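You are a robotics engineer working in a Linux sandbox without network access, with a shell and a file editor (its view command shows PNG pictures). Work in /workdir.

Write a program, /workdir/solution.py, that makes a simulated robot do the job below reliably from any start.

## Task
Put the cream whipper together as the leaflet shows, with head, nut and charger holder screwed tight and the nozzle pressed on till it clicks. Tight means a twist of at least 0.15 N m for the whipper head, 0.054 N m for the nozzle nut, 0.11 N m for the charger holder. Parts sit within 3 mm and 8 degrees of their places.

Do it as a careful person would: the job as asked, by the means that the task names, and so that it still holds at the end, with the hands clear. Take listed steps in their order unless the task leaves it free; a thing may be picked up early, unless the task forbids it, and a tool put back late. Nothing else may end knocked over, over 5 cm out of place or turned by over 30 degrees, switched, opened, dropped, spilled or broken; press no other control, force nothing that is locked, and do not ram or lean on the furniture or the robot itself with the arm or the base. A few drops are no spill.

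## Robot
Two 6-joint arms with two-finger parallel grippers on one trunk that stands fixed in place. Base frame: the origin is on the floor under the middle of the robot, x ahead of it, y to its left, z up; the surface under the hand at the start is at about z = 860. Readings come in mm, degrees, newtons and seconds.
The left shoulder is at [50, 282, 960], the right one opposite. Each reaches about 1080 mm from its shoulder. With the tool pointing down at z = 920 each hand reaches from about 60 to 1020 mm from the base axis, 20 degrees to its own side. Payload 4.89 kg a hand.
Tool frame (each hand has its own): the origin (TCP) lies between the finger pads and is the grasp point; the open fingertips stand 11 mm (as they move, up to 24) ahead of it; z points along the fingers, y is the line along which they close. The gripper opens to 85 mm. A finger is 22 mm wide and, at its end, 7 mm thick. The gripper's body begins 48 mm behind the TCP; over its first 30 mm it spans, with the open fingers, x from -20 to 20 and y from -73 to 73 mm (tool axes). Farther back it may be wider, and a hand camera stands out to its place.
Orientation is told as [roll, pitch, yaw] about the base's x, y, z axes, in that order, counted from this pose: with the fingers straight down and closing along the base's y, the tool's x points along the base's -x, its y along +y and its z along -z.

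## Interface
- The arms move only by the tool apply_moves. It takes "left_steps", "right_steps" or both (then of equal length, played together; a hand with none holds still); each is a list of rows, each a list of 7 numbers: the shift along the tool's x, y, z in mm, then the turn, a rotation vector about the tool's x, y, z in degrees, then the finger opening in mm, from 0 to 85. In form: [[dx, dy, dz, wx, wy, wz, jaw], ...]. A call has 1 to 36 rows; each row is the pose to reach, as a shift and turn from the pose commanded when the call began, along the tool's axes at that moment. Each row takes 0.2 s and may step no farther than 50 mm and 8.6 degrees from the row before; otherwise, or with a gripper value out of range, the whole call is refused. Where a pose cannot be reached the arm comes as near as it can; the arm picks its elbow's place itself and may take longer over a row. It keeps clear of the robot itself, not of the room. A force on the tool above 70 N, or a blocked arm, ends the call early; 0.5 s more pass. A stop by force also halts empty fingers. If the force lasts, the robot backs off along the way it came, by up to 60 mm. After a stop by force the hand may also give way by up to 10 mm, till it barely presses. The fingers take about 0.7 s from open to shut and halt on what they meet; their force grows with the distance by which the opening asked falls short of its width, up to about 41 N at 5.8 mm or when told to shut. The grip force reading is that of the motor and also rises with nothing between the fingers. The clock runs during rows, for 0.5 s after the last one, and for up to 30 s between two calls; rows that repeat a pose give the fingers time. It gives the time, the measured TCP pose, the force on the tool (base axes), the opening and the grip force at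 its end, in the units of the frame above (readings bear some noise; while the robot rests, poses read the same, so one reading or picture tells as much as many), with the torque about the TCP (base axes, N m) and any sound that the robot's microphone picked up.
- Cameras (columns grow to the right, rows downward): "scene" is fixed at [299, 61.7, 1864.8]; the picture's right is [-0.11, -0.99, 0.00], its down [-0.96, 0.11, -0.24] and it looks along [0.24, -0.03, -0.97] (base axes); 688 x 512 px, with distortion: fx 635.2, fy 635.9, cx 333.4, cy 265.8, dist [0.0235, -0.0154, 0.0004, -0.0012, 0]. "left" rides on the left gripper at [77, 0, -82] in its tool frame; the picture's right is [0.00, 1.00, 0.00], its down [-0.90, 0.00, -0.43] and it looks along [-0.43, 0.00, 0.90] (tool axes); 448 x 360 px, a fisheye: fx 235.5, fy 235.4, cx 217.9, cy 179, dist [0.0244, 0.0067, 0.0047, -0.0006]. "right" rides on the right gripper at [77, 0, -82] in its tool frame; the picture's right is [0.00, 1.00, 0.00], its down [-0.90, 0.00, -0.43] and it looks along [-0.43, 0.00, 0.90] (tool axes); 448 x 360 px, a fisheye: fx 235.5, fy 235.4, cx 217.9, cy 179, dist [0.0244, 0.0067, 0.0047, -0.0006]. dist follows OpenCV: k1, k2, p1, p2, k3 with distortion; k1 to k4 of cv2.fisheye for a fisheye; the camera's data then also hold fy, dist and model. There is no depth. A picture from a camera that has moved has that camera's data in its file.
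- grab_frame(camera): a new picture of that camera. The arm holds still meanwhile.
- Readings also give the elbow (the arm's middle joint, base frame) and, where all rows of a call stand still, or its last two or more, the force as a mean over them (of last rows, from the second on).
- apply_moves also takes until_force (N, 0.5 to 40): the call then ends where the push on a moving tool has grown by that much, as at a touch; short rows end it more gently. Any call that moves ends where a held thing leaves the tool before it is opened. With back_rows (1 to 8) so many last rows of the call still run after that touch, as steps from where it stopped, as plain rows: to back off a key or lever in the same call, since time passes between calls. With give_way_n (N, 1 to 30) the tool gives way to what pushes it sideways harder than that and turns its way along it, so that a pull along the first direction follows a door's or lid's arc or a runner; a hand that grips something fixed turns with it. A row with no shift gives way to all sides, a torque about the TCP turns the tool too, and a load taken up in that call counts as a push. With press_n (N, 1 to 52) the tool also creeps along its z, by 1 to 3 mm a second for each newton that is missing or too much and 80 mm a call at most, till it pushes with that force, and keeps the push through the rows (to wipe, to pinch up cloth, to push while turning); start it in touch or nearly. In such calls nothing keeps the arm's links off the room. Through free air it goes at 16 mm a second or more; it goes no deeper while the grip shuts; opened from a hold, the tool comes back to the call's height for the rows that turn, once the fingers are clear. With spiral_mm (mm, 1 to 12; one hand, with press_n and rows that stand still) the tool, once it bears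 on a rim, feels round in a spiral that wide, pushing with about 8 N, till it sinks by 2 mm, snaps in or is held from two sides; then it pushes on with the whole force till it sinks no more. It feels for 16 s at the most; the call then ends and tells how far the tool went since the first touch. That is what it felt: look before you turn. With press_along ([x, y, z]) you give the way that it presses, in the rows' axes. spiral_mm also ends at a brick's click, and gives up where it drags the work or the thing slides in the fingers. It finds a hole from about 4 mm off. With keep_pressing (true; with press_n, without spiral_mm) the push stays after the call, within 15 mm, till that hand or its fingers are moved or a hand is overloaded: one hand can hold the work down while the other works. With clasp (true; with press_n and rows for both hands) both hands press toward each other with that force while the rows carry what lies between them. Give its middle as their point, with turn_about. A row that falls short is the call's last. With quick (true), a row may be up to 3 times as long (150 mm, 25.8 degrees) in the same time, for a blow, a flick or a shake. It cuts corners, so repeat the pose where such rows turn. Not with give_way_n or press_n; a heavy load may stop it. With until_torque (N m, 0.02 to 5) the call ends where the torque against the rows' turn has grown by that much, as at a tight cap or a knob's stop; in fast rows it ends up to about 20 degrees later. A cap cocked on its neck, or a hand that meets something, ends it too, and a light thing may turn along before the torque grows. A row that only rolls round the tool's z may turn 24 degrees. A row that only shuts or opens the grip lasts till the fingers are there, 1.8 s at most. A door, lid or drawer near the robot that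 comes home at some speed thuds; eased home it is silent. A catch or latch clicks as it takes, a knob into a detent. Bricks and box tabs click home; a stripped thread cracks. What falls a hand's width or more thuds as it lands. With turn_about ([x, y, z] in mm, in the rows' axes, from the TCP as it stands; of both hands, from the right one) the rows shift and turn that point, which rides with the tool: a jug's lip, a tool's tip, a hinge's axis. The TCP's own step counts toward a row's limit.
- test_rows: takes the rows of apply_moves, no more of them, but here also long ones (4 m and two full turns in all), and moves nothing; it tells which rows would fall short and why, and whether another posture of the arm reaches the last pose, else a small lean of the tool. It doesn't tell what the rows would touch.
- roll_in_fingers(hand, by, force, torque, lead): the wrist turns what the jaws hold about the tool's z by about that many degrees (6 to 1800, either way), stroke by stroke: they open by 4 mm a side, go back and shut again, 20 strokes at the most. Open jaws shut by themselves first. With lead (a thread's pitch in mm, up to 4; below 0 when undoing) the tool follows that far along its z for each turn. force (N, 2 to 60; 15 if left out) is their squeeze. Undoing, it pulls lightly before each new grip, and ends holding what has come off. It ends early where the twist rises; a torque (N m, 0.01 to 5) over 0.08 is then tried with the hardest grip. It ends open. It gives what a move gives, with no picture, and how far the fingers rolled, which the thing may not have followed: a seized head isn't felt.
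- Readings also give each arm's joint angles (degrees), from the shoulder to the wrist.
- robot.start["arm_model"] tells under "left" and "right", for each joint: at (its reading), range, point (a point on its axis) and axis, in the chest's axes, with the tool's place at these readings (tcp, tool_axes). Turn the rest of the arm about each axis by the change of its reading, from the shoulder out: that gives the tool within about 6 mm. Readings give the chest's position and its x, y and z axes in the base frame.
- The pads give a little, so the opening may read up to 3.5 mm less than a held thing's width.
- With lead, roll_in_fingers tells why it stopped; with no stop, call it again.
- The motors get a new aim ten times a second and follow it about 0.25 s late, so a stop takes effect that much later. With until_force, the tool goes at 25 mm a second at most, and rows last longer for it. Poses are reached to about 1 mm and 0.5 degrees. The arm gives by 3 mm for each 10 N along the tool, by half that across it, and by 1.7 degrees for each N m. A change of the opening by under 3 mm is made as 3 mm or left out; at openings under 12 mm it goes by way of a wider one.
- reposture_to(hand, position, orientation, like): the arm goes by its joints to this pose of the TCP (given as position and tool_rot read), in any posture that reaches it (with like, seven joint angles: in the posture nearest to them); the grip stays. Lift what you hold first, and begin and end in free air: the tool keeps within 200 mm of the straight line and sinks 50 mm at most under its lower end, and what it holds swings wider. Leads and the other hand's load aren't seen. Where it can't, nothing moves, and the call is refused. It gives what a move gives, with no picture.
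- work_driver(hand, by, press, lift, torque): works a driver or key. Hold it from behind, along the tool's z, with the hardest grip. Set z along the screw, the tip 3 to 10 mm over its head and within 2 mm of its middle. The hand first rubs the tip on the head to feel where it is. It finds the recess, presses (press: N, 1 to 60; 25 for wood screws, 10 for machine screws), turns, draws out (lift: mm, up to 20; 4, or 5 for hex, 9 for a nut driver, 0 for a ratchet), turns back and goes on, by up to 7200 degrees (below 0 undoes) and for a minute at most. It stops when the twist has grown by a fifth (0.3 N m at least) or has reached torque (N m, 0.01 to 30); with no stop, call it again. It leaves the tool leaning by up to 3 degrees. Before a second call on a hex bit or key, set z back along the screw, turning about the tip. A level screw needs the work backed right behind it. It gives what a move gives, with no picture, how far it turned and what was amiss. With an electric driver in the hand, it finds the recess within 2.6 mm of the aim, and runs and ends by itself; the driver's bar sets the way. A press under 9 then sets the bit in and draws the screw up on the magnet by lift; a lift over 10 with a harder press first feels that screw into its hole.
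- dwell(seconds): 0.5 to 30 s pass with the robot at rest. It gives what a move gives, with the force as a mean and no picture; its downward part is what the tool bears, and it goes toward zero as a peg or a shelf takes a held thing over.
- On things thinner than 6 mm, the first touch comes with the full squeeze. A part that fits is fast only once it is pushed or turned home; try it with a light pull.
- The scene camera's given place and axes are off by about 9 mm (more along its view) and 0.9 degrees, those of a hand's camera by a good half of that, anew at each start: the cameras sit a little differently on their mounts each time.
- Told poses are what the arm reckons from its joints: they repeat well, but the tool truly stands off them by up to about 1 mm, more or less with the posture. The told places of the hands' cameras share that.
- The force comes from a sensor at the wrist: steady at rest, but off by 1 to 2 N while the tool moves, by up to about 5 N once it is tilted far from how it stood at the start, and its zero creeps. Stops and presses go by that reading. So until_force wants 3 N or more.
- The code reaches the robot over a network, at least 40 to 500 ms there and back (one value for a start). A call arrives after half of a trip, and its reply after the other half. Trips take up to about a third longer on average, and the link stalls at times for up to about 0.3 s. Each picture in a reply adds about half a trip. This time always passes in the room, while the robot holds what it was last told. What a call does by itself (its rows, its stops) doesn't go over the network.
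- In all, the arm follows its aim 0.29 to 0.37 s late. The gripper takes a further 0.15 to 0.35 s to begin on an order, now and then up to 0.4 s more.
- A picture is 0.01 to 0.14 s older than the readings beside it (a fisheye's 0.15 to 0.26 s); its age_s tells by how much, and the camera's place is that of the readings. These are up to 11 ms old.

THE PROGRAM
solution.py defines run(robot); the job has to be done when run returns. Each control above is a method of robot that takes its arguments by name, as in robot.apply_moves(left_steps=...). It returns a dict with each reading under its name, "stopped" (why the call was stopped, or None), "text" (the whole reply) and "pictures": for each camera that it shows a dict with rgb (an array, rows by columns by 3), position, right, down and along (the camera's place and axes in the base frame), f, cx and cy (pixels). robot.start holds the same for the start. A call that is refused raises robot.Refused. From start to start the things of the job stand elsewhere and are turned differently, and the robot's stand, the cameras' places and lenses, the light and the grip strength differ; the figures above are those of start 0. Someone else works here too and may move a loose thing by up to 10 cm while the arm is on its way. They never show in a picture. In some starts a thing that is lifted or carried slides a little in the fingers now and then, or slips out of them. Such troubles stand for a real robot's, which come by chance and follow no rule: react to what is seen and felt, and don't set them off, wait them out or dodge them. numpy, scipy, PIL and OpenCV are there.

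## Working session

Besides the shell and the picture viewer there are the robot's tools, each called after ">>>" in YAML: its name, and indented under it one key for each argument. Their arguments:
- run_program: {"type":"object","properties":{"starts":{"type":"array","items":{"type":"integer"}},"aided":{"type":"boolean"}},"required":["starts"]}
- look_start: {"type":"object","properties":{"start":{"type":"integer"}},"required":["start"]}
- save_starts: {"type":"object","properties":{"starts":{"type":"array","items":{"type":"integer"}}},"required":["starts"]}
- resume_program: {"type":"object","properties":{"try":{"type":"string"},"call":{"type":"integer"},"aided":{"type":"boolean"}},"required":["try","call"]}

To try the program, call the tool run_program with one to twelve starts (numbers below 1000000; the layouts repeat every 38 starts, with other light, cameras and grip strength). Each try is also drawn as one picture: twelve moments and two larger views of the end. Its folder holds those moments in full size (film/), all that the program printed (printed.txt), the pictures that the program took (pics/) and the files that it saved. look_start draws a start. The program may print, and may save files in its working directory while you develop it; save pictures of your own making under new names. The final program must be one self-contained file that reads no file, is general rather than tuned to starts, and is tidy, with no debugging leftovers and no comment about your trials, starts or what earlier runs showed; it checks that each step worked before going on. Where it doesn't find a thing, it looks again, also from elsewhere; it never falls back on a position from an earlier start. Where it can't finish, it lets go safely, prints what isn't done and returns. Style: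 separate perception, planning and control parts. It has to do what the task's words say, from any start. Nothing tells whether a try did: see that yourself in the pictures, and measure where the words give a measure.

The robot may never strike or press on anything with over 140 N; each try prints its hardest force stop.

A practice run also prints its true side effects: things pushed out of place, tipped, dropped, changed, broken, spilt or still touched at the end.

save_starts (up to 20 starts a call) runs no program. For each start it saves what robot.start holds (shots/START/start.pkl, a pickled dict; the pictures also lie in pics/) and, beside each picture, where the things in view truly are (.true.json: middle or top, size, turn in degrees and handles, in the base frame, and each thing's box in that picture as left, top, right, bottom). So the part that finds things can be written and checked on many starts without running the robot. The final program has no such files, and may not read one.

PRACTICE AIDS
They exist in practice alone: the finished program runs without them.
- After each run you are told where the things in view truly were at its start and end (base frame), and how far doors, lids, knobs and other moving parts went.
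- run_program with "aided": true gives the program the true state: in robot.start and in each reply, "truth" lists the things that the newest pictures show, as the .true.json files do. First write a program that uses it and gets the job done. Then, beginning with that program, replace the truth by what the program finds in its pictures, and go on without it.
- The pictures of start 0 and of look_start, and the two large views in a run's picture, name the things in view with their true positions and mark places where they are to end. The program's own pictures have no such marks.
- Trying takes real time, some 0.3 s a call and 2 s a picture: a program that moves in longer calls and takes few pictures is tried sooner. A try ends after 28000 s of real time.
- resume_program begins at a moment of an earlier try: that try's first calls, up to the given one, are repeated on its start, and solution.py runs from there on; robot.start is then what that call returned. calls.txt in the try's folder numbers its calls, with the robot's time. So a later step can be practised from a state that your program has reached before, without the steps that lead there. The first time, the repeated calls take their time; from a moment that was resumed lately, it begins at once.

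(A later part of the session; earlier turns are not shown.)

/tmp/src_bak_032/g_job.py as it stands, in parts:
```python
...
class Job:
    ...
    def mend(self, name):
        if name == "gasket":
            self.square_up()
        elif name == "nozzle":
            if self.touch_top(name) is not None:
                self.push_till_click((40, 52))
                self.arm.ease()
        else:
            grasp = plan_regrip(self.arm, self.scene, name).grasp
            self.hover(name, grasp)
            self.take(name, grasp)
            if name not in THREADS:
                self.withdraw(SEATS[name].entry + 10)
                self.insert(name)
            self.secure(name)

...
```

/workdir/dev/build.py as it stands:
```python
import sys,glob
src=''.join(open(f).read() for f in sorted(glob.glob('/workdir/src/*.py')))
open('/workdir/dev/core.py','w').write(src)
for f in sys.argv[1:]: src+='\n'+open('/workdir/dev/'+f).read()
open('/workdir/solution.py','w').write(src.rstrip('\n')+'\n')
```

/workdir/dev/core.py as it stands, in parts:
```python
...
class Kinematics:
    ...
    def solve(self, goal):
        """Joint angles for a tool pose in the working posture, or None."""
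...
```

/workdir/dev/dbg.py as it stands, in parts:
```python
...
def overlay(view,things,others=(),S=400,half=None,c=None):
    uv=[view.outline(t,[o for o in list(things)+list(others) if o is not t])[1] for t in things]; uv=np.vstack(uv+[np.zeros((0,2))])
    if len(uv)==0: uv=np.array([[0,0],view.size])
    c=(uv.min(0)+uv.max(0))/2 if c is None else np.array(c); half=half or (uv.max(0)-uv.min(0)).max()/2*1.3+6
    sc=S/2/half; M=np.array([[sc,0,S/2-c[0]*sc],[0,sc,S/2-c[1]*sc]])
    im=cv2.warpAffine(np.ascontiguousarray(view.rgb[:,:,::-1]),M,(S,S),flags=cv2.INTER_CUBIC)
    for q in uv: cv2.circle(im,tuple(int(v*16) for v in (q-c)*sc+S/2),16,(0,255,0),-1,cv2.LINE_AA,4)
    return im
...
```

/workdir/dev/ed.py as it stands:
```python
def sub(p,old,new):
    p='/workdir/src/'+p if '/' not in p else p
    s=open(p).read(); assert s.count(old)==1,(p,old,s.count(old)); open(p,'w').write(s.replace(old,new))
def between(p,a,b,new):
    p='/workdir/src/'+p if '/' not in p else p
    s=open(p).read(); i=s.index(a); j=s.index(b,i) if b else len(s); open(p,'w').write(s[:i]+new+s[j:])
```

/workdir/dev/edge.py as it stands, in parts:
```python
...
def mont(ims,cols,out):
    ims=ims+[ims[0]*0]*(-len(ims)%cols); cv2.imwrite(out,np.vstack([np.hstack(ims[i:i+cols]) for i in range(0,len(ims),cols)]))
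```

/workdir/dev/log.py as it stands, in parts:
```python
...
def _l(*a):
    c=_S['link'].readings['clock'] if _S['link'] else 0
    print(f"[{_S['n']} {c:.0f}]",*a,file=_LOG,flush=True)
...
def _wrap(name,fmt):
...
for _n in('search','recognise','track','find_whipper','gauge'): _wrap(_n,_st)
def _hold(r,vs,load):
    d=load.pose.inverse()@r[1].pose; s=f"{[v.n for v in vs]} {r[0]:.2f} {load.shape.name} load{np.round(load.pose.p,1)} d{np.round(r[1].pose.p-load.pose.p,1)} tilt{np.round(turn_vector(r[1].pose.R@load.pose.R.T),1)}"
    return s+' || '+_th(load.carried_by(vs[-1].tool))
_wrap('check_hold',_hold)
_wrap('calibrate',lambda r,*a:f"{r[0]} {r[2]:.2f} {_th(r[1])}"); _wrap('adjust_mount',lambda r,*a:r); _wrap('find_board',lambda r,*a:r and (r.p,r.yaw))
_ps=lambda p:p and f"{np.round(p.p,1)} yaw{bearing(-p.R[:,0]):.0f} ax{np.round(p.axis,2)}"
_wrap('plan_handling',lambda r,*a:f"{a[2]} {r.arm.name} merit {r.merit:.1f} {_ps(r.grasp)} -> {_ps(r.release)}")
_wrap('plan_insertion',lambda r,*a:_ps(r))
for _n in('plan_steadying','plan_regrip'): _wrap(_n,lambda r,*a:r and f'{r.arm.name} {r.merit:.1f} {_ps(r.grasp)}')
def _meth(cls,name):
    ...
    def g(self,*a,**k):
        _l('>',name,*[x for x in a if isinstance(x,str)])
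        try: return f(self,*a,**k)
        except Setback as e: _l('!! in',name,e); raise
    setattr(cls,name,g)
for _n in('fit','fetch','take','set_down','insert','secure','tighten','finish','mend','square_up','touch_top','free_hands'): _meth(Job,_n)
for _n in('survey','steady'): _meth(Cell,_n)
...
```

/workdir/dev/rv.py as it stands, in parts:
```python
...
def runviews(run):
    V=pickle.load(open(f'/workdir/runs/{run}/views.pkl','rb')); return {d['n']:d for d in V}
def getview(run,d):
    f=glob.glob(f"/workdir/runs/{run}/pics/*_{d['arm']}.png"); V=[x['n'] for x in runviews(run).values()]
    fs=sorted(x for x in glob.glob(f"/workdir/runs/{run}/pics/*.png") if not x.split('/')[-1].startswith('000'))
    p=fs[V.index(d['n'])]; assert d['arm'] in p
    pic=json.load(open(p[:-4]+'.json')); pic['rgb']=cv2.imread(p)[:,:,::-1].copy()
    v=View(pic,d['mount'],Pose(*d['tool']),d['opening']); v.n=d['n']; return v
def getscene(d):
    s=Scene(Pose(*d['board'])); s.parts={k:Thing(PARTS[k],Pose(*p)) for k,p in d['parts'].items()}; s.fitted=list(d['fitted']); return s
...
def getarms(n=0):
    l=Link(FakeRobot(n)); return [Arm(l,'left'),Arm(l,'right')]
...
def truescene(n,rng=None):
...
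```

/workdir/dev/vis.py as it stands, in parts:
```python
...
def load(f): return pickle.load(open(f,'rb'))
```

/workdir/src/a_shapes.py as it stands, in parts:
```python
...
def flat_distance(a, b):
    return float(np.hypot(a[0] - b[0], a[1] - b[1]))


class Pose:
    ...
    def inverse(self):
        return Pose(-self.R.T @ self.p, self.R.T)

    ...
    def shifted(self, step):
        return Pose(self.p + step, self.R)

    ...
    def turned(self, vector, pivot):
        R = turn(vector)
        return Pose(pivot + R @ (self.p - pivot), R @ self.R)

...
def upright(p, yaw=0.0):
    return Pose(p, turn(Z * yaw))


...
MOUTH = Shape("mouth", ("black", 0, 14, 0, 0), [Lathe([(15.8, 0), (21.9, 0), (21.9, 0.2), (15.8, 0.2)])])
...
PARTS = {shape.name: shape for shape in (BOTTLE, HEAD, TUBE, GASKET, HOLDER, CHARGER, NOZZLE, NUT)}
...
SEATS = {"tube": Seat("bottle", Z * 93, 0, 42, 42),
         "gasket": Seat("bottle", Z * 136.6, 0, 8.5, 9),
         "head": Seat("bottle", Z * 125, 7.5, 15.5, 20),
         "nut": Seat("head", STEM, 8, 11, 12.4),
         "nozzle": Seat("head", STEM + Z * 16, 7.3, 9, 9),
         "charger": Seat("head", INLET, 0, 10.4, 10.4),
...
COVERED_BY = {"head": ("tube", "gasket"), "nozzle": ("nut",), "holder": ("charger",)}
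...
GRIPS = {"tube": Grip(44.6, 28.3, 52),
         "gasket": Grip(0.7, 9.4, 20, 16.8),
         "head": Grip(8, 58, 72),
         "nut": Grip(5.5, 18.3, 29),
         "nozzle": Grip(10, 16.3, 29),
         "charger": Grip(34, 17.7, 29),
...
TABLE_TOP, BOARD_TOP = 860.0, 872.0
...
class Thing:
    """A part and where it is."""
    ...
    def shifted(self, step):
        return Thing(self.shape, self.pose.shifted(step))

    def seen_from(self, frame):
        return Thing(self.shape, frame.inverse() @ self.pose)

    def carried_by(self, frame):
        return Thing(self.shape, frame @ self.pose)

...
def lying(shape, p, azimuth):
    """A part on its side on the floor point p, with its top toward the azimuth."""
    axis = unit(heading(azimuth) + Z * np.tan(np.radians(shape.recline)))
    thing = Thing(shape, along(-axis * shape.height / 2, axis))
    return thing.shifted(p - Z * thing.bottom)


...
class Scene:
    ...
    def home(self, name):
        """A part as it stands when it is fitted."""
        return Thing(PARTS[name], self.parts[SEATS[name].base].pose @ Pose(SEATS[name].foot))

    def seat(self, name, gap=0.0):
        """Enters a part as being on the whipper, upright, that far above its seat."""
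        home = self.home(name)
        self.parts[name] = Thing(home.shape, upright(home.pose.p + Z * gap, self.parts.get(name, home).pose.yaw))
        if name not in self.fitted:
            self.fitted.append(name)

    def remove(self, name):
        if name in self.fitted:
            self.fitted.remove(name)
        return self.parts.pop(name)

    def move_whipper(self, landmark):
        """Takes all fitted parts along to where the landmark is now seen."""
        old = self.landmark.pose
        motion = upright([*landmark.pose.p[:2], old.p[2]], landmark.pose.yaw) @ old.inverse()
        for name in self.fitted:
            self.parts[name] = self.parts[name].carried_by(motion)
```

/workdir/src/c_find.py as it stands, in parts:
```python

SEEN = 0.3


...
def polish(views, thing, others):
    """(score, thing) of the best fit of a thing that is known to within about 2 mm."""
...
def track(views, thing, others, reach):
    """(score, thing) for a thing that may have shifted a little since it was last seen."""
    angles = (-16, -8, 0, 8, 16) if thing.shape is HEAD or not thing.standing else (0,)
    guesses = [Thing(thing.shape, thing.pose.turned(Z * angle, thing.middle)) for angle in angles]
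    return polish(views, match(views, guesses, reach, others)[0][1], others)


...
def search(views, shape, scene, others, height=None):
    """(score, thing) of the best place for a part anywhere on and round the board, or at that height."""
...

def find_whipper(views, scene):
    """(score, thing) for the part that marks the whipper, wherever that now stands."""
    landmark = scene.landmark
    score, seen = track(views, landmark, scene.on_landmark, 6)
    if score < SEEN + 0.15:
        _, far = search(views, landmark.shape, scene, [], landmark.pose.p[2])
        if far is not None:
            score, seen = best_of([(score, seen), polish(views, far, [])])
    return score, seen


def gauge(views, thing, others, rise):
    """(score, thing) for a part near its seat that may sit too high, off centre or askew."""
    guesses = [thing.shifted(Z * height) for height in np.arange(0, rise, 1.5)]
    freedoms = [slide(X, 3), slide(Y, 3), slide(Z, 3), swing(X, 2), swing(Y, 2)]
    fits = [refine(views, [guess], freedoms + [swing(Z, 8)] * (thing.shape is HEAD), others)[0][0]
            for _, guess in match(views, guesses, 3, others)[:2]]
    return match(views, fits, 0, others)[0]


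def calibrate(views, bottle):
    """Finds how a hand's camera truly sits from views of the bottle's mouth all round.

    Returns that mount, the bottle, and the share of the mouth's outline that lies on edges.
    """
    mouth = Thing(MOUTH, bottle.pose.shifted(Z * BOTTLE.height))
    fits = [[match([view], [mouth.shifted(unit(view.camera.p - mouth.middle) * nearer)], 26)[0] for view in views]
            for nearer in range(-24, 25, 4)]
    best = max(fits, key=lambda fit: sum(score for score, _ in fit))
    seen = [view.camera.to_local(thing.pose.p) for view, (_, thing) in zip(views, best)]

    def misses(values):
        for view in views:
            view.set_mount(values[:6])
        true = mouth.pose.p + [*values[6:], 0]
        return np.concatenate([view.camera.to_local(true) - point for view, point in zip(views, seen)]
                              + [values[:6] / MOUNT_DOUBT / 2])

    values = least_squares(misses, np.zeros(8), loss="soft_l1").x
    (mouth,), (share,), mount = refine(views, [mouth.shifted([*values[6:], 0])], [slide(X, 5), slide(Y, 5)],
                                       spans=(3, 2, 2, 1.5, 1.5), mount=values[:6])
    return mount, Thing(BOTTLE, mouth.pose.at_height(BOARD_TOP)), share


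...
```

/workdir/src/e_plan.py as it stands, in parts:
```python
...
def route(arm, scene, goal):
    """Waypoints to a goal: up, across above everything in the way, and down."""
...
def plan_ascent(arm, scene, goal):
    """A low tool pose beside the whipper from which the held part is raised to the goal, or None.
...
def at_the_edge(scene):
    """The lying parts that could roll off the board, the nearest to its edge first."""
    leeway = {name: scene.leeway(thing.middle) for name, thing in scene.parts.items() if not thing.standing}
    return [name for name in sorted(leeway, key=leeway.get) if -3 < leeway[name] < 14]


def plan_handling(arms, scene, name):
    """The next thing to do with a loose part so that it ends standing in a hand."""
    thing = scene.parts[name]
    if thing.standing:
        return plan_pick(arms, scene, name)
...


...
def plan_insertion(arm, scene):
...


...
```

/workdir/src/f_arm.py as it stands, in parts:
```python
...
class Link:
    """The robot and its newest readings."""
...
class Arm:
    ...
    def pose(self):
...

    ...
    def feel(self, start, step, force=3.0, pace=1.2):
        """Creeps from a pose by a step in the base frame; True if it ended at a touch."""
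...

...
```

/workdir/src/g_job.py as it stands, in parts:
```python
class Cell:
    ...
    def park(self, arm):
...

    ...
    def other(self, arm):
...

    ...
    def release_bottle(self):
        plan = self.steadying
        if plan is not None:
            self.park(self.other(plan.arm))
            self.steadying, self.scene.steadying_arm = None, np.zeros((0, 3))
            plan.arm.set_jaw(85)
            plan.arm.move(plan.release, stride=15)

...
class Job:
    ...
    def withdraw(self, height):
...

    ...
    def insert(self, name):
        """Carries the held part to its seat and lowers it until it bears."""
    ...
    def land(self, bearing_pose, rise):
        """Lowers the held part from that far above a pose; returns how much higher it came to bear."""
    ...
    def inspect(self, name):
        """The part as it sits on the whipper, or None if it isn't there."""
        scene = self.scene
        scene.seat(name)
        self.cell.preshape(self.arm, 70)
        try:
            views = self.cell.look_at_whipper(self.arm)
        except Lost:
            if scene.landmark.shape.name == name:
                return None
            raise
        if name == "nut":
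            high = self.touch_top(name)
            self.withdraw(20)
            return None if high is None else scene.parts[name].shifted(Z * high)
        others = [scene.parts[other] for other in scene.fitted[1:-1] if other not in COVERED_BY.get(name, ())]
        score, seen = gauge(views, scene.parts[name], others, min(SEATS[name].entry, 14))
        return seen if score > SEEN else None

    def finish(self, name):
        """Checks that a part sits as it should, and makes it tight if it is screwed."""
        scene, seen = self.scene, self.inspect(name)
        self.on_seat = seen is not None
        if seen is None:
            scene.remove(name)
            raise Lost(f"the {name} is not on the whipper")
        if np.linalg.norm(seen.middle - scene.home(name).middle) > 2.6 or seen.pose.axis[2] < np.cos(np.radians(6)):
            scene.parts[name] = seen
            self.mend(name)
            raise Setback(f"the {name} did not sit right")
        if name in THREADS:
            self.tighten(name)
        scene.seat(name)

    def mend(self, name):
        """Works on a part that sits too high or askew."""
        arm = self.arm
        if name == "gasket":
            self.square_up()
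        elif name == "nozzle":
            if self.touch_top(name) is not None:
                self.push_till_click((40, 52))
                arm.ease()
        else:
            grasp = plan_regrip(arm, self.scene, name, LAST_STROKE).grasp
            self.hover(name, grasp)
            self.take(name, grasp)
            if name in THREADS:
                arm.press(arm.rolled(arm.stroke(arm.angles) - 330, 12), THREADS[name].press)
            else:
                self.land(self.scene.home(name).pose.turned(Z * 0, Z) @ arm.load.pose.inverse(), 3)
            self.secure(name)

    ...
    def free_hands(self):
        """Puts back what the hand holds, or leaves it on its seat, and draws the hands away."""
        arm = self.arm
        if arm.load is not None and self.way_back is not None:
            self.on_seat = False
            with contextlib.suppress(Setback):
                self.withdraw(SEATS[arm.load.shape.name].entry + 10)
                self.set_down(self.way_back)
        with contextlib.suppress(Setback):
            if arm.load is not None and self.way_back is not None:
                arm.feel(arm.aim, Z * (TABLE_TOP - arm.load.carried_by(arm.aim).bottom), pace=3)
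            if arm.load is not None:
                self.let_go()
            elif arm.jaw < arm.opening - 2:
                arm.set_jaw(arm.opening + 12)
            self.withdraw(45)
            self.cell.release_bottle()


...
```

```bash
cd /workdir && python3 - <<'EOF'
exec(open('/workdir/dev/ed.py').read())
sub('g_job.py','''                self.land(self.scene.home(name).pose.turned(Z * 0, Z) @ arm.load.pose.inverse(), 3)
''','''                self.withdraw(SEATS[name].entry + 10)
                self.insert(name)
''')
sub('g_job.py','''            if arm.load is not None and self.way_back is not None:
                arm.feel(arm.aim, Z * (TABLE_TOP - arm.load.carried_by(arm.aim).bottom), pace=3)
            if arm.load is not None:
''','''            if arm.load is not None:
                arm.feel(arm.aim, Z * (TABLE_TOP - arm.load.carried_by(arm.aim).bottom), pace=2)
''')
sub('g_job.py','''            self.park(self.other(plan.arm))
''','''            with contextlib.suppress(Setback):
                self.park(self.other(plan.arm))
''')
p='/workdir/dev/log.py'
between(p,'def _hold(',"_wrap('calibrate'",'')
sub(p,"_wrap('plan_insertion',lambda r,*a:_ps(r))","for _n in('plan_insertion','plan_ascent'): _wrap(_n,lambda r,*a:_ps(r))")
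sub(p,"('fit','fetch','take',","('fit','bring_in','handle',")
sub(p,"        try: return f(self,*a,**k)\n","        try:\n            r=f(self,*a,**k)\n            if isinstance(r,float): _l('  =',name,round(r,1))\n            return r\n")
sub(p,"'touch_top','free_hands')","'touch_top','free_hands','land')")
sub(p,"        _l('>',name,","        if name!='land': _l('>',name,")
EOF
python3 dev/build.py && cat > /tmp/fp.py <<'EOF'
exec(open('/workdir/dev/rv.py').read())
import re
order=list(SEATS)
def insp(views,s,name):
    s.seat(name); sc,seen=find_whipper(views,s)
    if sc>SEEN: s.move_whipper(seen)
    others=[s.parts[o] for o in s.fitted[1:-1] if o not in COVERED_BY.get(name,())]
    return sc,gauge(views,s.parts[name],others,min(SEATS[name].entry,14))[0]
res={}
for run in sys.argv[1:]:
    if len(glob.glob(f'/workdir/runs/{run}/pics/*.png'))<10: continue
    V=runviews(run)
    for m in re.finditer(r'gauge \[(\d+), (\d+)\] ([\d.]+) (\w+)',open(f'/workdir/runs/{run}/log.txt').read()):
        a,b,name=int(m[1]),int(m[2]),m[4]
        views=[getview(run,V[a]),getview(run,V[b])]; s=getscene(V[b])
        res.setdefault((name,'present'),[]).append(insp(views,s,name))
        if name!='holder':
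            nxt=order[order.index(name)+1]
            if nxt=='nut': s.seat('nut'); nxt='nozzle'
            res.setdefault((nxt,'absent'),[]).append(insp(views,s,nxt))
for k in sorted(res): print(k,' '.join(f'{a:.2f}/{b:.2f}' for a,b in res[k]))
EOF
python3 /tmp/fp.py $(ls runs | grep -E '^02[789]')
```

```text
('charger', 'absent') 0.60/0.07 0.60/0.12 0.65/0.10 0.58/0.13
('charger', 'present') 0.57/0.65 0.57/0.67 0.58/0.66 0.56/0.67
('gasket', 'absent') 0.27/0.30 0.27/0.33 0.31/0.41 0.32/0.38 0.27/0.33 0.32/0.32 0.27/0.26 0.31/0.33
('gasket', 'present') 0.84/0.87 0.82/0.85 0.83/0.87 0.83/0.86 0.82/0.86 0.84/0.86
('head', 'absent') 0.30/0.31 0.18/0.09 0.25/0.07 0.32/0.32 0.21/0.07 0.29/0.07
('head', 'present') 0.58/0.58 0.54/0.54 0.62/0.62 0.62/0.62 0.52/0.52 0.59/0.59
('holder', 'absent') 0.55/0.10 0.55/0.12 0.60/0.11 0.58/0.11
('holder', 'present') 0.35/0.53 0.53/0.58 0.48/0.52
('nozzle', 'absent') 0.57/0.09 0.57/0.19 0.54/0.10 0.54/0.15 0.55/0.15 0.55/0.15 0.55/0.14 0.54/0.14 0.53/0.16 0.54/0.14 0.61/0.10 0.59/0.06 0.60/0.08 0.63/0.18 0.53/0.09 0.57/0.07
('nozzle', 'present') 0.57/0.46 0.59/0.53 0.65/0.53 0.56/0.48
('nut', 'present') 0.56/0.34 0.54/0.27 0.54/0.30 0.55/0.32 0.55/0.29 0.54/0.29 0.53/0.31 0.54/0.25 0.55/0.34 0.64/0.40
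('tube', 'present') 0.55/0.55 0.47/0.47 0.60/0.60 0.61/0.61 0.46/0.46 0.59/0.59 0.54/0.55 0.65/0.66
```

```bash
cd /workdir && cat > /tmp/fp2.py <<'EOF'
exec(open('/workdir/dev/rv.py').read())
import re
ims=[]
for run in sys.argv[1:]:
    if len(glob.glob(f'/workdir/runs/{run}/pics/*.png'))<10: continue
    V=runviews(run); m=re.search(r'gauge \[(\d+), (\d+)\] ([\d.]+) tube',open(f'/workdir/runs/{run}/log.txt').read())
    if not m: continue
    d=V[int(m[2])]; out=[]
    cal=[x for x in V.values() if x['arm']==d['arm'] and abs(x['tool'][0][2]-1047)<2 and x['n']<32][:2]
    for vs in ([dict(x,mount=d['mount']) for x in cal],[V[int(m[1])],d]):
        views=[getview(run,x) for x in vs]; s=getscene(d); s.remove('tube')
        b=track(views,s.parts['bottle'],[],3)[0]; mo=track(views,Thing(MOUTH,s.parts['bottle'].pose.shifted(Z*135)),[],2)[0]
        s.seat('tube'); sc,seen=find_whipper(views,s); s.move_whipper(seen)
        g=gauge(views,s.parts['tube'],[],14); g2=gauge(views,s.parts['tube'],[s.parts['bottle']],14)
        out.append(f'bottle {b:.2f} mouth {mo:.2f} tube {sc:.2f} {g[0]:.2f} occl {g2[0]:.2f} dz {g2[1].pose.p[2]-965:.1f}')
        ims.append(overlay(views[0],[g2[1]],[s.parts['bottle']],S=200))
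    print(run,' || '.join(out))
mont(ims[:12],6,'/tmp/m.png')
EOF
python3 /tmp/fp2.py $(ls runs | grep -E '^02[789]')
```

```text
028_start38 bottle 0.65 mouth 0.82 tube 0.28 0.25 occl 0.24 dz 4.9 || bottle 0.45 mouth 0.45 tube 0.55 0.55 occl 0.61 dz 0.2
028_start39 bottle 0.65 mouth 0.78 tube 0.23 0.24 occl 0.24 dz -1.0 || bottle 0.46 mouth 0.44 tube 0.47 0.47 occl 0.51 dz -0.3
028_start40 bottle 0.65 mouth 0.84 tube 0.39 0.39 occl 0.44 dz -1.1 || bottle 0.43 mouth 0.50 tube 0.60 0.60 occl 0.69 dz -0.0
028_start41 bottle 0.63 mouth 0.78 tube 0.35 0.35 occl 0.39 dz -0.8 || bottle 0.45 mouth 0.48 tube 0.61 0.61 occl 0.67 dz -0.2
029_start39 bottle 0.65 mouth 0.77 tube 0.22 0.23 occl 0.23 dz -1.0 || bottle 0.45 mouth 0.45 tube 0.46 0.47 occl 0.51 dz -0.2
029_start41 bottle 0.64 mouth 0.78 tube 0.35 0.36 occl 0.40 dz -0.8 || bottle 0.45 mouth 0.49 tube 0.59 0.59 occl 0.67 dz -0.2
029_start42 bottle 0.61 mouth 0.79 tube 0.33 0.34 occl 0.38 dz -0.8 || bottle 0.39 mouth 0.46 tube 0.54 0.55 occl 0.60 dz -0.2
029_start43 bottle 0.63 mouth 0.79 tube 0.31 0.31 occl 0.34 dz -0.9 || bottle 0.42 mouth 0.48 tube 0.66 0.66 occl 0.74 dz -0.2
```

View /tmp/m.png

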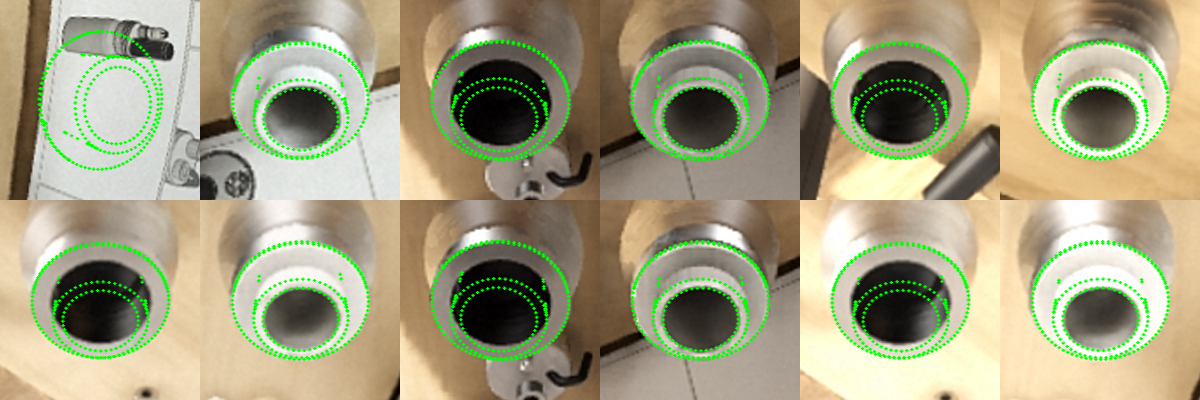

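```bash
cd /workdir && python3 - <<'EOF'
exec(open('/workdir/dev/ed.py').read())
between('c_find.py','def find_whipper','def gauge','''def find_whipper(views, scene):
    """(score, thing) for the part that marks the whipper, wherever that now stands."""
    landmark = scene.landmark
    score, seen = track(views, landmark, scene.on_landmark, 6)
    if score < CLEARLY_SEEN:
        _, far = search(views, landmark.shape, scene, [], landmark.pose.p[2])
        elsewhere = (0.0, None) if far is None else polish(views, far, [])
        if elsewhere[0] > max(score + 0.05, CLEARLY_SEEN - 0.05):
            return elsewhere
    return score, seen


''')
sub('c_find.py','SEEN = 0.3\n','SEEN, CLEARLY_SEEN = 0.3, 0.45\n')
sub('c_find.py','def calibrate(','''def find_newest(views, scene):
    """The part fitted last as the views show it, or None if they rather show the whipper without it."""
    *earlier, previous, newest = (scene.parts[name] for name in scene.fitted)
    name = newest.shape.name
    around = [thing for thing in earlier + [previous] if thing.shape.name not in COVERED_BY.get(name, ())]
    score, seen = gauge(views, newest, around, min(SEATS[name].entry, 14))
    return seen if score > max(SEEN, track(views, previous, earlier, 3)[0] - 0.08) else None


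def calibrate(''')
between('g_job.py','        others = [scene.parts[other] for other in scene.fitted[1:-1]','    def finish','''        return find_newest(views, scene)

''')
EOF
cat > dev/inj.py <<'EOF'
import random as _rnd
_c2=Link.call; _I={'n':{}}
def _inject(self,control,**kw):
    if control=='apply_moves' and len(kw)==1 and _S['cell']:
        key=list(kw)[0]; arm=[a for a in _S['cell'].arms if key.startswith(a.name)][0]; rows=kw[key]
        if arm.load is not None and len(rows)>5:
            name=arm.load.shape.name
            if _I['n'].get(name,0)<1 and _rnd.random()<P_DROP:
                _I['n'][name]=1; k=_rnd.randrange(0,len(rows)-3); end=min(k+4,len(rows)); w=min(85,arm.opening+8)
                rows=[r[:6]+[r[6] if i<k else w] for i,r in enumerate(rows[:end])]
                r=_c2(self,control,**{key:rows}); _l('   INJECTED DROP',name,'row',k,'of',len(kw[key]),r[arm.name+'_position']); print('DROP',name,r[arm.name+'_position'][2])
                r=_c2(self,control,**{key:[[0,0,0,0,0,0,0]]}); r=dict(r,stopped='stopped: the held thing left the tool'); return r
    return _c2(self,control,**kw)
Link.call=_inject
P_DROP=0.5
EOF
python3 dev/build.py dbg.py log.py && cat > /tmp/pt.py <<'EOF'
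exec(open('/workdir/dev/rv.py').read())
def sim(n,seed):
    rng=np.random.default_rng(seed); s=truescene(n,rng); arms=getarms(n); out=[]
    if len(s.parts)<8: return 'incomplete'
    def at(arm,p): arm.aim=p; arm.link.readings[arm.name+'_joint angles']=np.insert(arm.kinematics.solve(p),2,0)
    if seed>=100:
        for k in('tube','charger'): s.parts[k]=lying(PARTS[k],s.parts[k].pose.p,rng.uniform(0,360))
    for name in at_the_edge(s)[:1]+['-']+list(SEATS):
        if name=='-': out.append('|'); continue
        tag=name[:3]+':'
        try:
            for _ in range(4):
                p=plan_handling(arms,s,name); arm=p.arm; th=s.remove(name); arm.load=th.seen_from(p.grasp); arm.link.readings[arm.name+'_grip_width']=GRIPS[name].width; at(arm,p.grasp.shifted(Z*20))
                if p.release is None:
                    goal=plan_insertion(arm,s).shifted(Z*(SEATS[name].entry+14)); a=plan_ascent(arm,s,goal)
                    tag+=f'P{p.merit:.0f}'+('' if th.standing else 'L')
                    if a is not None:
                        tag+=f'^{max(w.p[2] for w in route(arm,s,a))-p.grasp.p[2]:.0f}@{flat_distance(arm.load.carried_by(a).middle,s.parts["bottle"].pose.p):.0f}'; at(arm,a)
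                    route(arm,s,goal); arm.load=None; s.parts[name]=Thing(PARTS[name],upright([0,0,0],rng.uniform(0,360))); s.seat(name); break
                route(arm,s,p.release.shifted(Z*20)); s.parts[name]=arm.load.carried_by(p.release); arm.load=None; tag+='E' if s.parts[name].standing else f'R{p.merit:.0f}'
                if '|' not in out: break
        except Setback as e: tag+='!!'+str(e); arm.load=None; s.seat(name)
        out.append(tag)
    return ' '.join(out)
for n in range(int(sys.argv[1]),int(sys.argv[2])):
    t=time.time(); print(n,sim(n,n+int(sys.argv[3])),f'{time.time()-t:.0f}s',flush=True)
EOF
(python3 /tmp/pt.py 0 10 0 > /tmp/a.txt 2>&1 & python3 /tmp/pt.py 10 20 100 > /tmp/b.txt 2>&1; wait); cat /tmp/a.txt /tmp/b.txt
```

```text
0 | tub:P13^25@70 gas:P2^44@90 hea:P12^67@108 nut:EP14^92@108 noz:EP12^25@90 cha:P13^55@90 hol:R13EP13^55@108 16s
1 noz:E | tub:P14^25@70 gas:P1^37@70 hea:P13 nut:R13EP13^92@108 noz:P12^25@90 cha:P14^25@135 hol:R7EP13^92@108 17s
2 noz:E | tub:P14^25@70 gas:P4^37@90 hea:P14^80@108 nut:EP13^25@108 noz:P12^25@108 cha:P15^55@90 hol:EP13^25@90 12s
3 | tub:P12^25@70 gas:P2^37@90 hea:P14^55@108 nut:R12EP13^92@108 noz:EP13^55@90 cha:P13^25@135 hol:R3EP13^92@90 14s
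4 | tub:P15^25@70 gas:P5^37@90 hea:P16^55@108 nut:EP14^92@135 noz:EP14^25@108 cha:P15^67@70 hol:EP14^104@135 13s
5 nut:E | tub:P13^25@70 gas:P1^37@70 hea:P12^25@135 nut:P14 noz:EP15^80@108 cha:P14^25@108 hol:EP14 16s
6 | tub:P13^25@108 gas:P3^37@90 hea:P13^25@135 nut:EP13 noz:R2EP13^25@135 cha:P12^103@108 hol:EP13^25@90 19s
7 | tub:P14^25@70 gas:P3^37@90 hea:P10^55@108 nut:EP12 noz:EP12^25@108 cha:P12^55@90 hol:EP12^55@90 11s
8 nut:E | tub:P14^25@108 gas:P4^37@90 hea:P13^67@90 nut:P13 noz:R12EP13^55@108 cha:P12^55@135 hol:R12EP12 23s
9 | tub:P14^25@70 gas:P4^37@90 hea:P13^61@90 nut:R11EP13^25@90 noz:EP13^25@108 cha:P13^116@90 hol:EP12^25@90 15s
10 | tub:EP14^55@90 gas:P2^37@70 hea:P12^61@108 nut:EP14^92@108 noz:EP14^25@90 cha:P13L^116@70 hol:EP12^55@108 14s
11 hol:E | tub:EP12^25@70 gas:P4^37@90 hea:P14^92@108 nut:R-2EP13 noz:EP12^55@108 cha:P12L^73@70 hol:P14^55@108 18s
12 nut:E | tub:R13EP14^55@90 gas:P2^37@90 hea:P11^91@90 nut:P14 noz:EP13^25@108 cha:R11P11L hol:EP13 28s
13 | tub:EP13^25@70 gas:P3^37@90 hea:P14^55@108 nut:EP13^25@108 noz:R8EP13^25@90 cha:P13L^73@90 hol:EP13^55@135 16s
14 nut:E | tub:EP15^55@90 gas:P1^37@70 hea:P11^44@108 nut:P12^55@108 noz:EP13^25@90 cha:P12L^80@70 hol:EP14^92@90 14s
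15 | tub:EP13^25@70 gas:P1^7@90 hea:P12^32@90 nut:EP15^116@90 noz:EP15^55@108 cha:R12P11L^43@135 hol:R11EP15^56@90 20s
16 noz:E | tub:R-0EP12^25@108 gas:P1^37@70 hea:P12^25@108 nut:R9EP12^55@108 noz:P15^25@135 cha:P8L^128@90 hol:EP15 25s
17 | tub:EP13^55@90 gas:P4^37@90 hea:P15^68@108 nut:EP13^25@90 noz:EP13^25@108 cha:P12L hol:EP13^25@90 13s
18 | tub:EP13^25@108 gas:P3^37@90 hea:P14^25@135 nut:R13EP13 noz:EP13^55@108 cha:P13L^73@70 hol:EP13 18s
19 cha:R12 | tub:R13EP15^32@108 gas:P3^37@90 hea:P13^25@90 nut:EP12^80@90 noz:EP12^55@108 cha:P9L^51@90 hol:EP14^55@108 20s
```

```bash
cd /workdir && cp /tmp/pt.py dev/pt.py && python3 dev/build.py dbg.py log.py && python3 -c "import ast;ast.parse(open('solution.py').read())"
```

```text
(no output)
```

>>> run_program:
  starts: [39,41,43,46,47,49,50,52]
  aided: true

```text
start 39: the program ran to its end; ended at 1268 s after 518 calls; force stops 0; side effects: none; picture: runs/033_start39/film.png
truly, at the start (base frame, mm): whipper bottle middle [510.0, -42.0, 939.0], turned 153.0 degrees; measuring tube middle [409.0, -238.0, 898.0], turned -52.0 degrees; head gasket middle [406.0, 120.0, 892.0], turned -92.0 degrees; gas charger middle [360.0, -294.0, 904.0], turned 168.0 degrees; whipper head middle [525.0, -163.0, 894.0], turned -88.0 degrees; nozzle nut middle [409.0, -316.0, 881.0], turned -16.0 degrees; piping nozzle middle [321.0, -26.0, 880.0], turned 61.0 degrees; charger holder middle [545.0, -315.0, 886.0], turned 40.0 degrees; dairy board middle [448.0, -102.0, 875.0], turned -92.0 degrees
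truly, at the end (base frame, mm): whipper bottle middle [514.0, -40.0, 939.0], turned 143.0 degrees; whipper head middle [506.0, -42.0, 1019.0], turned 99.0 degrees; nozzle nut middle [517.0, -57.0, 1040.0], turned 71.0 degrees; piping nozzle middle [517.0, -57.0, 1062.0], turned 66.0 degrees; charger holder middle [512.0, -27.0, 1065.0], turned 72.0 degrees; raclette cheese slice middle [392.0, 501.0, 868.0]; cheese plate middle [430.0, 499.0, 864.0], turned 88.0 degrees; raclette cheese slice middle [468.0, 498.0, 868.0]; raclette pan middle [575.0, 465.0, 871.0], turned -2.0 degrees; walnut middle [620.0, -453.0, 880.0], turned 95.0 degrees; walnut middle [618.0, -414.0, 879.0], turned 141.0 degrees; walnut middle [622.0, -492.0, 880.0], turned 110.0 degrees
truly, parts that move: fondue warmer heat dial turns from 0 (shut) to 90 (open) degrees: 0 at the start, 0 to 0 on the way, 0 at the end
nut: the nut has shifted
nut: the nut has shifted
nut: the nut is no longer where it was
The whipper is put together.
END 518 1268.2 holder

start 41: the program ran to its end; ended at 1420 s after 705 calls; force stops 0; side effects: none; picture: runs/033_start41/film.png
truly, at the start (base frame, mm): whipper bottle middle [535.0, 13.0, 939.0], turned -157.0 degrees; measuring tube middle [414.0, 48.0, 898.0], turned -131.0 degrees; head gasket middle [492.0, 187.0, 892.0], turned -100.0 degrees; gas charger middle [535.0, -227.0, 904.0], turned -178.0 degrees; whipper head middle [594.0, 225.0, 894.0], turned 10.0 degrees; nozzle nut middle [404.0, -117.0, 881.0], turned -143.0 degrees; piping nozzle middle [471.0, -177.0, 880.0], turned 63.0 degrees; charger holder middle [554.0, -320.0, 886.0], turned 177.0 degrees; juice glass middle [737.0, 192.0, 903.0],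 turned 80.0 degrees; juice glass middle [755.0, 291.0, 903.0], turned 80.0 degrees; dairy board middle [501.0, -39.0, 875.0], turned -100.0 degrees
truly, at the end (base frame, mm): whipper bottle middle [519.0, 0.0, 939.0], turned 101.0 degrees; whipper head middle [511.0, -1.0, 1019.0], turned 96.0 degrees; nozzle nut middle [521.0, -17.0, 1040.0], turned -122.0 degrees; piping nozzle middle [521.0, -17.0, 1062.0], turned -72.0 degrees; charger holder middle [518.0, 14.0, 1065.0], turned -21.0 degrees; raclette cheese slice middle [533.0, 565.0, 868.0]; walnut middle [617.0, -450.0, 880.0], turned 102.0 degrees; cheese plate middle [570.0, 559.0, 864.0], turned 80.0 degrees; walnut middle [621.0, -411.0, 880.0], turned 86.0 degrees; walnut middle [625.0, -372.0, 879.0], turned 133.0 degrees; raclette cheese slice middle [608.0, 552.0, 868.0]; hazelnut cup middle [596.0, -640.0, 898.0], turned -130.0 degrees
tube: the tube is no longer where it was
charger: the charger has slipped out
holder: the whipper is no longer where it was
holder: the whipper is no longer where it was
holder: the whipper is no longer where it was
holder: the whipper is no longer where it was
holder: the whipper is no longer where it was
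holder: the whipper is no longer where it was
holder: the whipper is no longer where it was
holder: the whipper is no longer where it was
holder: the whipper is no longer where it was
holder: the whipper is no longer where it was
holder: the whipper is no longer where it was
holder: the whipper is no longer where it was
Stopped: the holder could not be fitted. Not fitted: holder.
END 705 1420.2 holder

start 43: the program ran to its end; ended at 1213 s after 469 calls; force stops 0; side effects: none; picture: runs/033_start43/film.png
truly, at the start (base frame, mm): whipper bottle middle [447.0, -64.0, 939.0], turned -29.0 degrees; measuring tube middle [309.0, -28.0, 898.0], turned 9.0 degrees; head gasket middle [385.0, 122.0, 892.0], turned -93.0 degrees; gas charger middle [385.0, -259.0, 904.0], turned -42.0 degrees; whipper head middle [468.0, 93.0, 894.0], turned -75.0 degrees; nozzle nut middle [303.0, -77.0, 881.0], turned -179.0 degrees; piping nozzle middle [471.0, -366.0, 880.0], turned 33.0 degrees; charger holder middle [501.0, -169.0, 886.0], turned 60.0 degrees; walnut middle [591.0, -415.0, 879.0], turned 140.0 degrees; dairy board middle [424.0, -101.0, 875.0], turned -93.0 degrees; walnut middle [592.0, -454.0, 880.0], turned 94.0 degrees; juice glass middle [627.0, 160.0, 903.0], turned 87.0 degrees; walnut middle [642.0, -412.0, 880.0], turned 119.0 degrees; leaflet middle [665.0, -113.0, 993.0], turned -93.0 degrees; walnut middle [593.0, -493.0, 880.0], turned 109.0 degrees
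truly, at the end (base frame, mm): whipper bottle middle [460.0, -47.0, 939.0], turned -99.0 degrees; whipper head middle [452.0, -49.0, 1019.0], turned 104.0 degrees; nozzle nut middle [464.0, -64.0, 1040.0], turned 55.0 degrees; piping nozzle middle [464.0, -64.0, 1062.0], turned -11.0 degrees; charger holder middle [457.0, -34.0, 1065.0], turned 58.0 degrees; raclette cheese slice middle [376.0, 503.0, 868.0]; cheese plate middle [414.0, 501.0, 864.0], turned 87.0 degrees; raclette cheese slice middle [452.0, 499.0, 868.0]; raclette pan middle [558.0, 465.0, 871.0], turned -3.0 degrees; walnut middle [592.0, -454.0, 880.0], turned 94.0 degrees; walnut middle [591.0, -415.0, 879.0], turned 140.0 degrees; fondue warmer heat dial middle [453.0, 698.0, 890.0], turned to 0.0 degrees (shut 0.0, open 90.0); walnut middle [593.0, -493.0, 880.0], turned 109.0 degrees; walnut middle [628.0, -456.0, 879.0], turned 130.0 degrees; walnut middle [625.0, -494.0, 879.0], turned 103.0 degrees; fondue pot middle [484.0, 772.0, 969.0], turned -63.0 degrees
truly, parts that move: fondue warmer heat dial turns from 0 (shut) to 90 (open) degrees: 0 at the start, 0 to 0 on the way, 0 at the end; fondue fork drawer slides from 0 (shut) to 361 (open) mm: 0 at the start, 0 to 0 on the way, 0 at the end
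The whipper is put together.
END 469 1212.9 holder

start 46: the program ran to its end; ended at 1086 s after 453 calls; force stops 0; side effects: none; picture: runs/033_start46/film.png
truly, at the start (base frame, mm): whipper bottle middle [524.0, 65.0, 939.0], turned -148.0 degrees; measuring tube middle [614.0, 176.0, 898.0], turned 36.0 degrees; head gasket middle [466.0, 328.0, 892.0], turned -85.0 degrees; gas charger middle [570.0, -130.0, 904.0], turned -33.0 degrees; whipper head middle [418.0, 139.0, 894.0], turned -9.0 degrees; nozzle nut middle [431.0, -164.0, 881.0], turned -48.0 degrees; piping nozzle middle [459.0, -97.0, 880.0], turned 21.0 degrees; charger holder middle [514.0, -46.0, 886.0], turned 127.0 degrees; dairy board middle [536.0, 113.0, 875.0], turned -85.0 degrees
truly, at the end (base frame, mm): whipper bottle middle [525.0, 63.0, 939.0], turned -167.0 degrees; whipper head middle [525.0, 55.0, 1019.0], turned 179.0 degrees; nozzle nut middle [542.0, 63.0, 1040.0], turned -17.0 degrees; piping nozzle middle [542.0, 63.0, 1062.0], turned -36.0 degrees; charger holder middle [511.0, 64.0, 1065.0], turned 94.0 degrees; raclette cheese slice middle [404.0, 704.0, 868.0]; cheese plate middle [442.0, 707.0, 864.0], turned 95.0 degrees; raclette cheese slice middle [480.0, 710.0, 868.0]
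truly, parts that move: linen drawer slides from 0 (shut) to 361 (open) mm: 0 at the start, 0 to 0 on the way, 0 at the end; fondue fork drawer slides from 0 (shut) to 361 (open) mm: 0 at the start, 0 to 0 on the way, 0 at the end
The whipper is put together.
END 453 1085.8 holder

start 47: the program ran to its end; ended at 1327 s after 634 calls; force stops 0; side effects: none; picture: runs/033_start47/film.png
truly, at the start (base frame, mm): whipper bottle middle [565.0, 118.0, 939.0], turned 84.0 degrees; measuring tube middle [596.0, 193.0, 898.0], turned -109.0 degrees; head gasket middle [573.0, 288.0, 892.0], turned -94.0 degrees; gas charger middle [478.0, 80.0, 904.0], turned -151.0 degrees; whipper head middle [685.0, 126.0, 894.0], turned 121.0 degrees; nozzle nut middle [695.0, -126.0, 881.0], turned -157.0 degrees; piping nozzle middle [594.0, -158.0, 880.0], turned 15.0 degrees; charger holder middle [673.0, -69.0, 886.0], turned 155.0 degrees; dairy board middle [607.0, 65.0, 875.0], turned -94.0 degrees
truly, at the end (base frame, mm): whipper bottle middle [569.0, 118.0, 939.0], turned 70.0 degrees; whipper head middle [569.0, 126.0, 1019.0], turned -2.0 degrees; nozzle nut middle [552.0, 118.0, 1040.0], turned 15.0 degrees; piping nozzle middle [552.0, 118.0, 1062.0], turned 79.0 degrees; charger holder middle [583.0, 117.0, 1065.0], turned 61.0 degrees
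tube: the tube has slipped out
head: the head has slipped out
nut: the nut has shifted
nut: the nut has shifted
nut: the nut has shifted
nut: the nut has shifted
The whipper is put together.
END 634 1326.9 holder

start 49: the program ran to its end; ended at 211 s after 78 calls; force stops 0; side effects: cw holder is still touched; picture: runs/033_start49/film.png
truly, at the start (base frame, mm): whipper bottle middle [429.0, 54.0, 939.0], turned -159.0 degrees; measuring tube middle [380.0, 145.0, 898.0], turned 174.0 degrees; head gasket middle [410.0, 333.0, 892.0], turned -89.0 degrees; gas charger middle [464.0, -114.0, 904.0], turned -114.0 degrees; whipper head middle [506.0, 330.0, 894.0], turned -16.0 degrees; nozzle nut middle [486.0, -158.0, 881.0], turned 109.0 degrees; piping nozzle middle [380.0, -148.0, 880.0], turned -179.0 degrees; charger holder middle [340.0, -76.0, 885.0], turned -150.0 degrees; walnut middle [651.0, -188.0, 879.0], turned 144.0 degrees; walnut middle [655.0, -227.0, 880.0], turned 98.0 degrees; dairy board middle [464.0, 114.0, 875.0], turned -89.0 degrees; walnut middle [702.0, -183.0, 880.0], turned 123.0 degrees; walnut middle [658.0, -266.0, 880.0], turned 113.0 degrees; leaflet middle [705.0, 118.0, 993.0], turned -89.0 degrees; walnut middle [691.0, -227.0, 879.0], turned 134.0 degrees; juice glass middle [649.0, 387.0, 903.0], turned 91.0 degrees
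truly, at the end (base frame, mm): whipper bottle middle [429.0, 54.0, 939.0], turned -159.0 degrees; measuring tube middle [380.0, 145.0, 898.0], turned 174.0 degrees; head gasket middle [410.0, 333.0, 892.0], turned -89.0 degrees; gas charger middle [464.0, -114.0, 904.0], turned -114.0 degrees; whipper head middle [506.0, 330.0, 894.0], turned -16.0 degrees; nozzle nut middle [486.0, -158.0, 881.0], turned 109.0 degrees; piping nozzle middle [380.0, -148.0, 880.0], turned -179.0 degrees; charger holder middle [457.0, 191.0, 1066.0], turned 107.0 degrees; dairy board middle [464.0, 114.0, 875.0], turned -89.0 degrees; leaflet middle [705.0, 118.0, 993.0], turned -89.0 degrees; juice glass middle [649.0, 387.0, 903.0], turned 91.0 degrees; juice glass middle [648.0, 487.0, 903.0], turned 91.0 degrees; orange half middle [764.0, 394.0, 892.0], turned 91.0 degrees
holder: the right arm was held up: None
tube: the right arm was held up: None
tube: the left arm was held up: None
tube: the left arm was held up: None
tube: the left arm was held up: None
tube: the left arm was held up: None
tube: the left arm was held up: None
tube: the left arm was held up: None
tube: the left arm was held up: None
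tube: the left arm was held up: None
tube: the left arm was held up: None
tube: the left arm was held up: None
tube: the left arm was held up: None
Stopped: the tube could not be fitted. Not fitted: tube, gasket, head, nut, nozzle, charger, holder.
END 78 211.0 bottle

start 50: the program ran to its end; ended at 1309 s after 537 calls; force stops 0; side effects: none; picture: runs/033_start50/film.png
truly, at the start (base frame, mm): whipper bottle middle [448.0, 20.0, 939.0], turned 178.0 degrees; measuring tube middle [508.0, 162.0, 898.0], turned 121.0 degrees; head gasket middle [430.0, 148.0, 892.0], turned -94.0 degrees; gas charger middle [367.0, -18.0, 904.0], turned 176.0 degrees; whipper head middle [563.0, 34.0, 894.0], turned 17.0 degrees; nozzle nut middle [316.0, -333.0, 881.0], turned -97.0 degrees; piping nozzle middle [438.0, -179.0, 880.0], turned 146.0 degrees; charger holder middle [518.0, -244.0, 886.0], turned 128.0 degrees; juice glass middle [676.0, 200.0, 903.0], turned 87.0 degrees; juice glass middle [682.0, 300.0, 903.0], turned 87.0 degrees; orange half middle [791.0, 198.0, 892.0], turned 87.0 degrees; leaflet middle [713.0, -73.0, 993.0], turned -93.0 degrees; orange half middle [796.0, 283.0, 892.0], turned 87.0 degrees; dairy board middle [466.0, -75.0, 875.0], turned -94.0 degrees; breakfast board middle [795.0, 271.0, 867.0], turned 87.0 degrees; orange half middle [801.0, 368.0, 892.0], turned 87.0 degrees
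truly, at the end (base frame, mm): whipper bottle middle [484.0, 65.0, 939.0], turned 25.0 degrees; whipper head middle [479.0, 71.0, 1019.0], turned 42.0 degrees; nozzle nut middle [471.0, 53.0, 1040.0], turned -108.0 degrees; piping nozzle middle [472.0, 53.0, 1062.0], turned -158.0 degrees; charger holder middle [494.0, 74.0, 1065.0], turned 67.0 degrees; raclette cheese slice middle [427.0, 544.0, 868.0]; cheese plate middle [465.0, 542.0, 864.0], turned 87.0 degrees; raclette cheese slice middle [503.0, 540.0, 868.0]; raclette pan middle [609.0, 505.0, 871.0], turned -3.0 degrees; walnut middle [638.0, -453.0, 880.0], turned 109.0 degrees; walnut middle [637.0, -414.0, 880.0], turned 93.0 degrees; walnut middle [637.0, -375.0, 879.0], turned 140.0 degrees
nut: the nut has slipped out
nut: the jaws did not close on the nut as they should
nozzle: the nozzle has slipped out
charger: the charger has slipped out
The whipper is put together.
END 537 1308.8 holder

start 52: the program ran to its end; ended at 1116 s after 499 calls; force stops 0; side effects: none; picture: runs/033_start52/film.png
truly, at the start (base frame, mm): whipper bottle middle [581.0, -101.0, 939.0], turned -77.0 degrees; measuring tube middle [456.0, -140.0, 898.0], turned -118.0 degrees; head gasket middle [528.0, 148.0, 892.0], turned -97.0 degrees; gas charger middle [546.0, 52.0, 904.0], turned -54.0 degrees; whipper head middle [648.0, 116.0, 894.0], turned 45.0 degrees; nozzle nut middle [436.0, 39.0, 881.0], turned -66.0 degrees; piping nozzle middle [473.0, -21.0, 880.0], turned 53.0 degrees; charger holder middle [532.0, -248.0, 886.0], turned -138.0 degrees; dairy board middle [552.0, -76.0, 875.0], turned -97.0 degrees
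truly, at the end (base frame, mm): whipper bottle middle [581.0, -104.0, 939.0], turned -94.0 degrees; whipper head middle [583.0, -96.0, 1019.0], turned -19.0 degrees; nozzle nut middle [565.0, -98.0, 1040.0], turned 116.0 degrees; piping nozzle middle [565.0, -98.0, 1062.0], turned 98.0 degrees; charger holder middle [594.0, -108.0, 1065.0], turned 115.0 degrees; raclette cheese slice middle [547.0, 520.0, 868.0]; cheese plate middle [585.0, 515.0, 864.0], turned 83.0 degrees; raclette cheese slice middle [622.0, 511.0, 868.0]
holder: the holder has slipped out
The whipper is put together.
END 499 1115.7 holder
```

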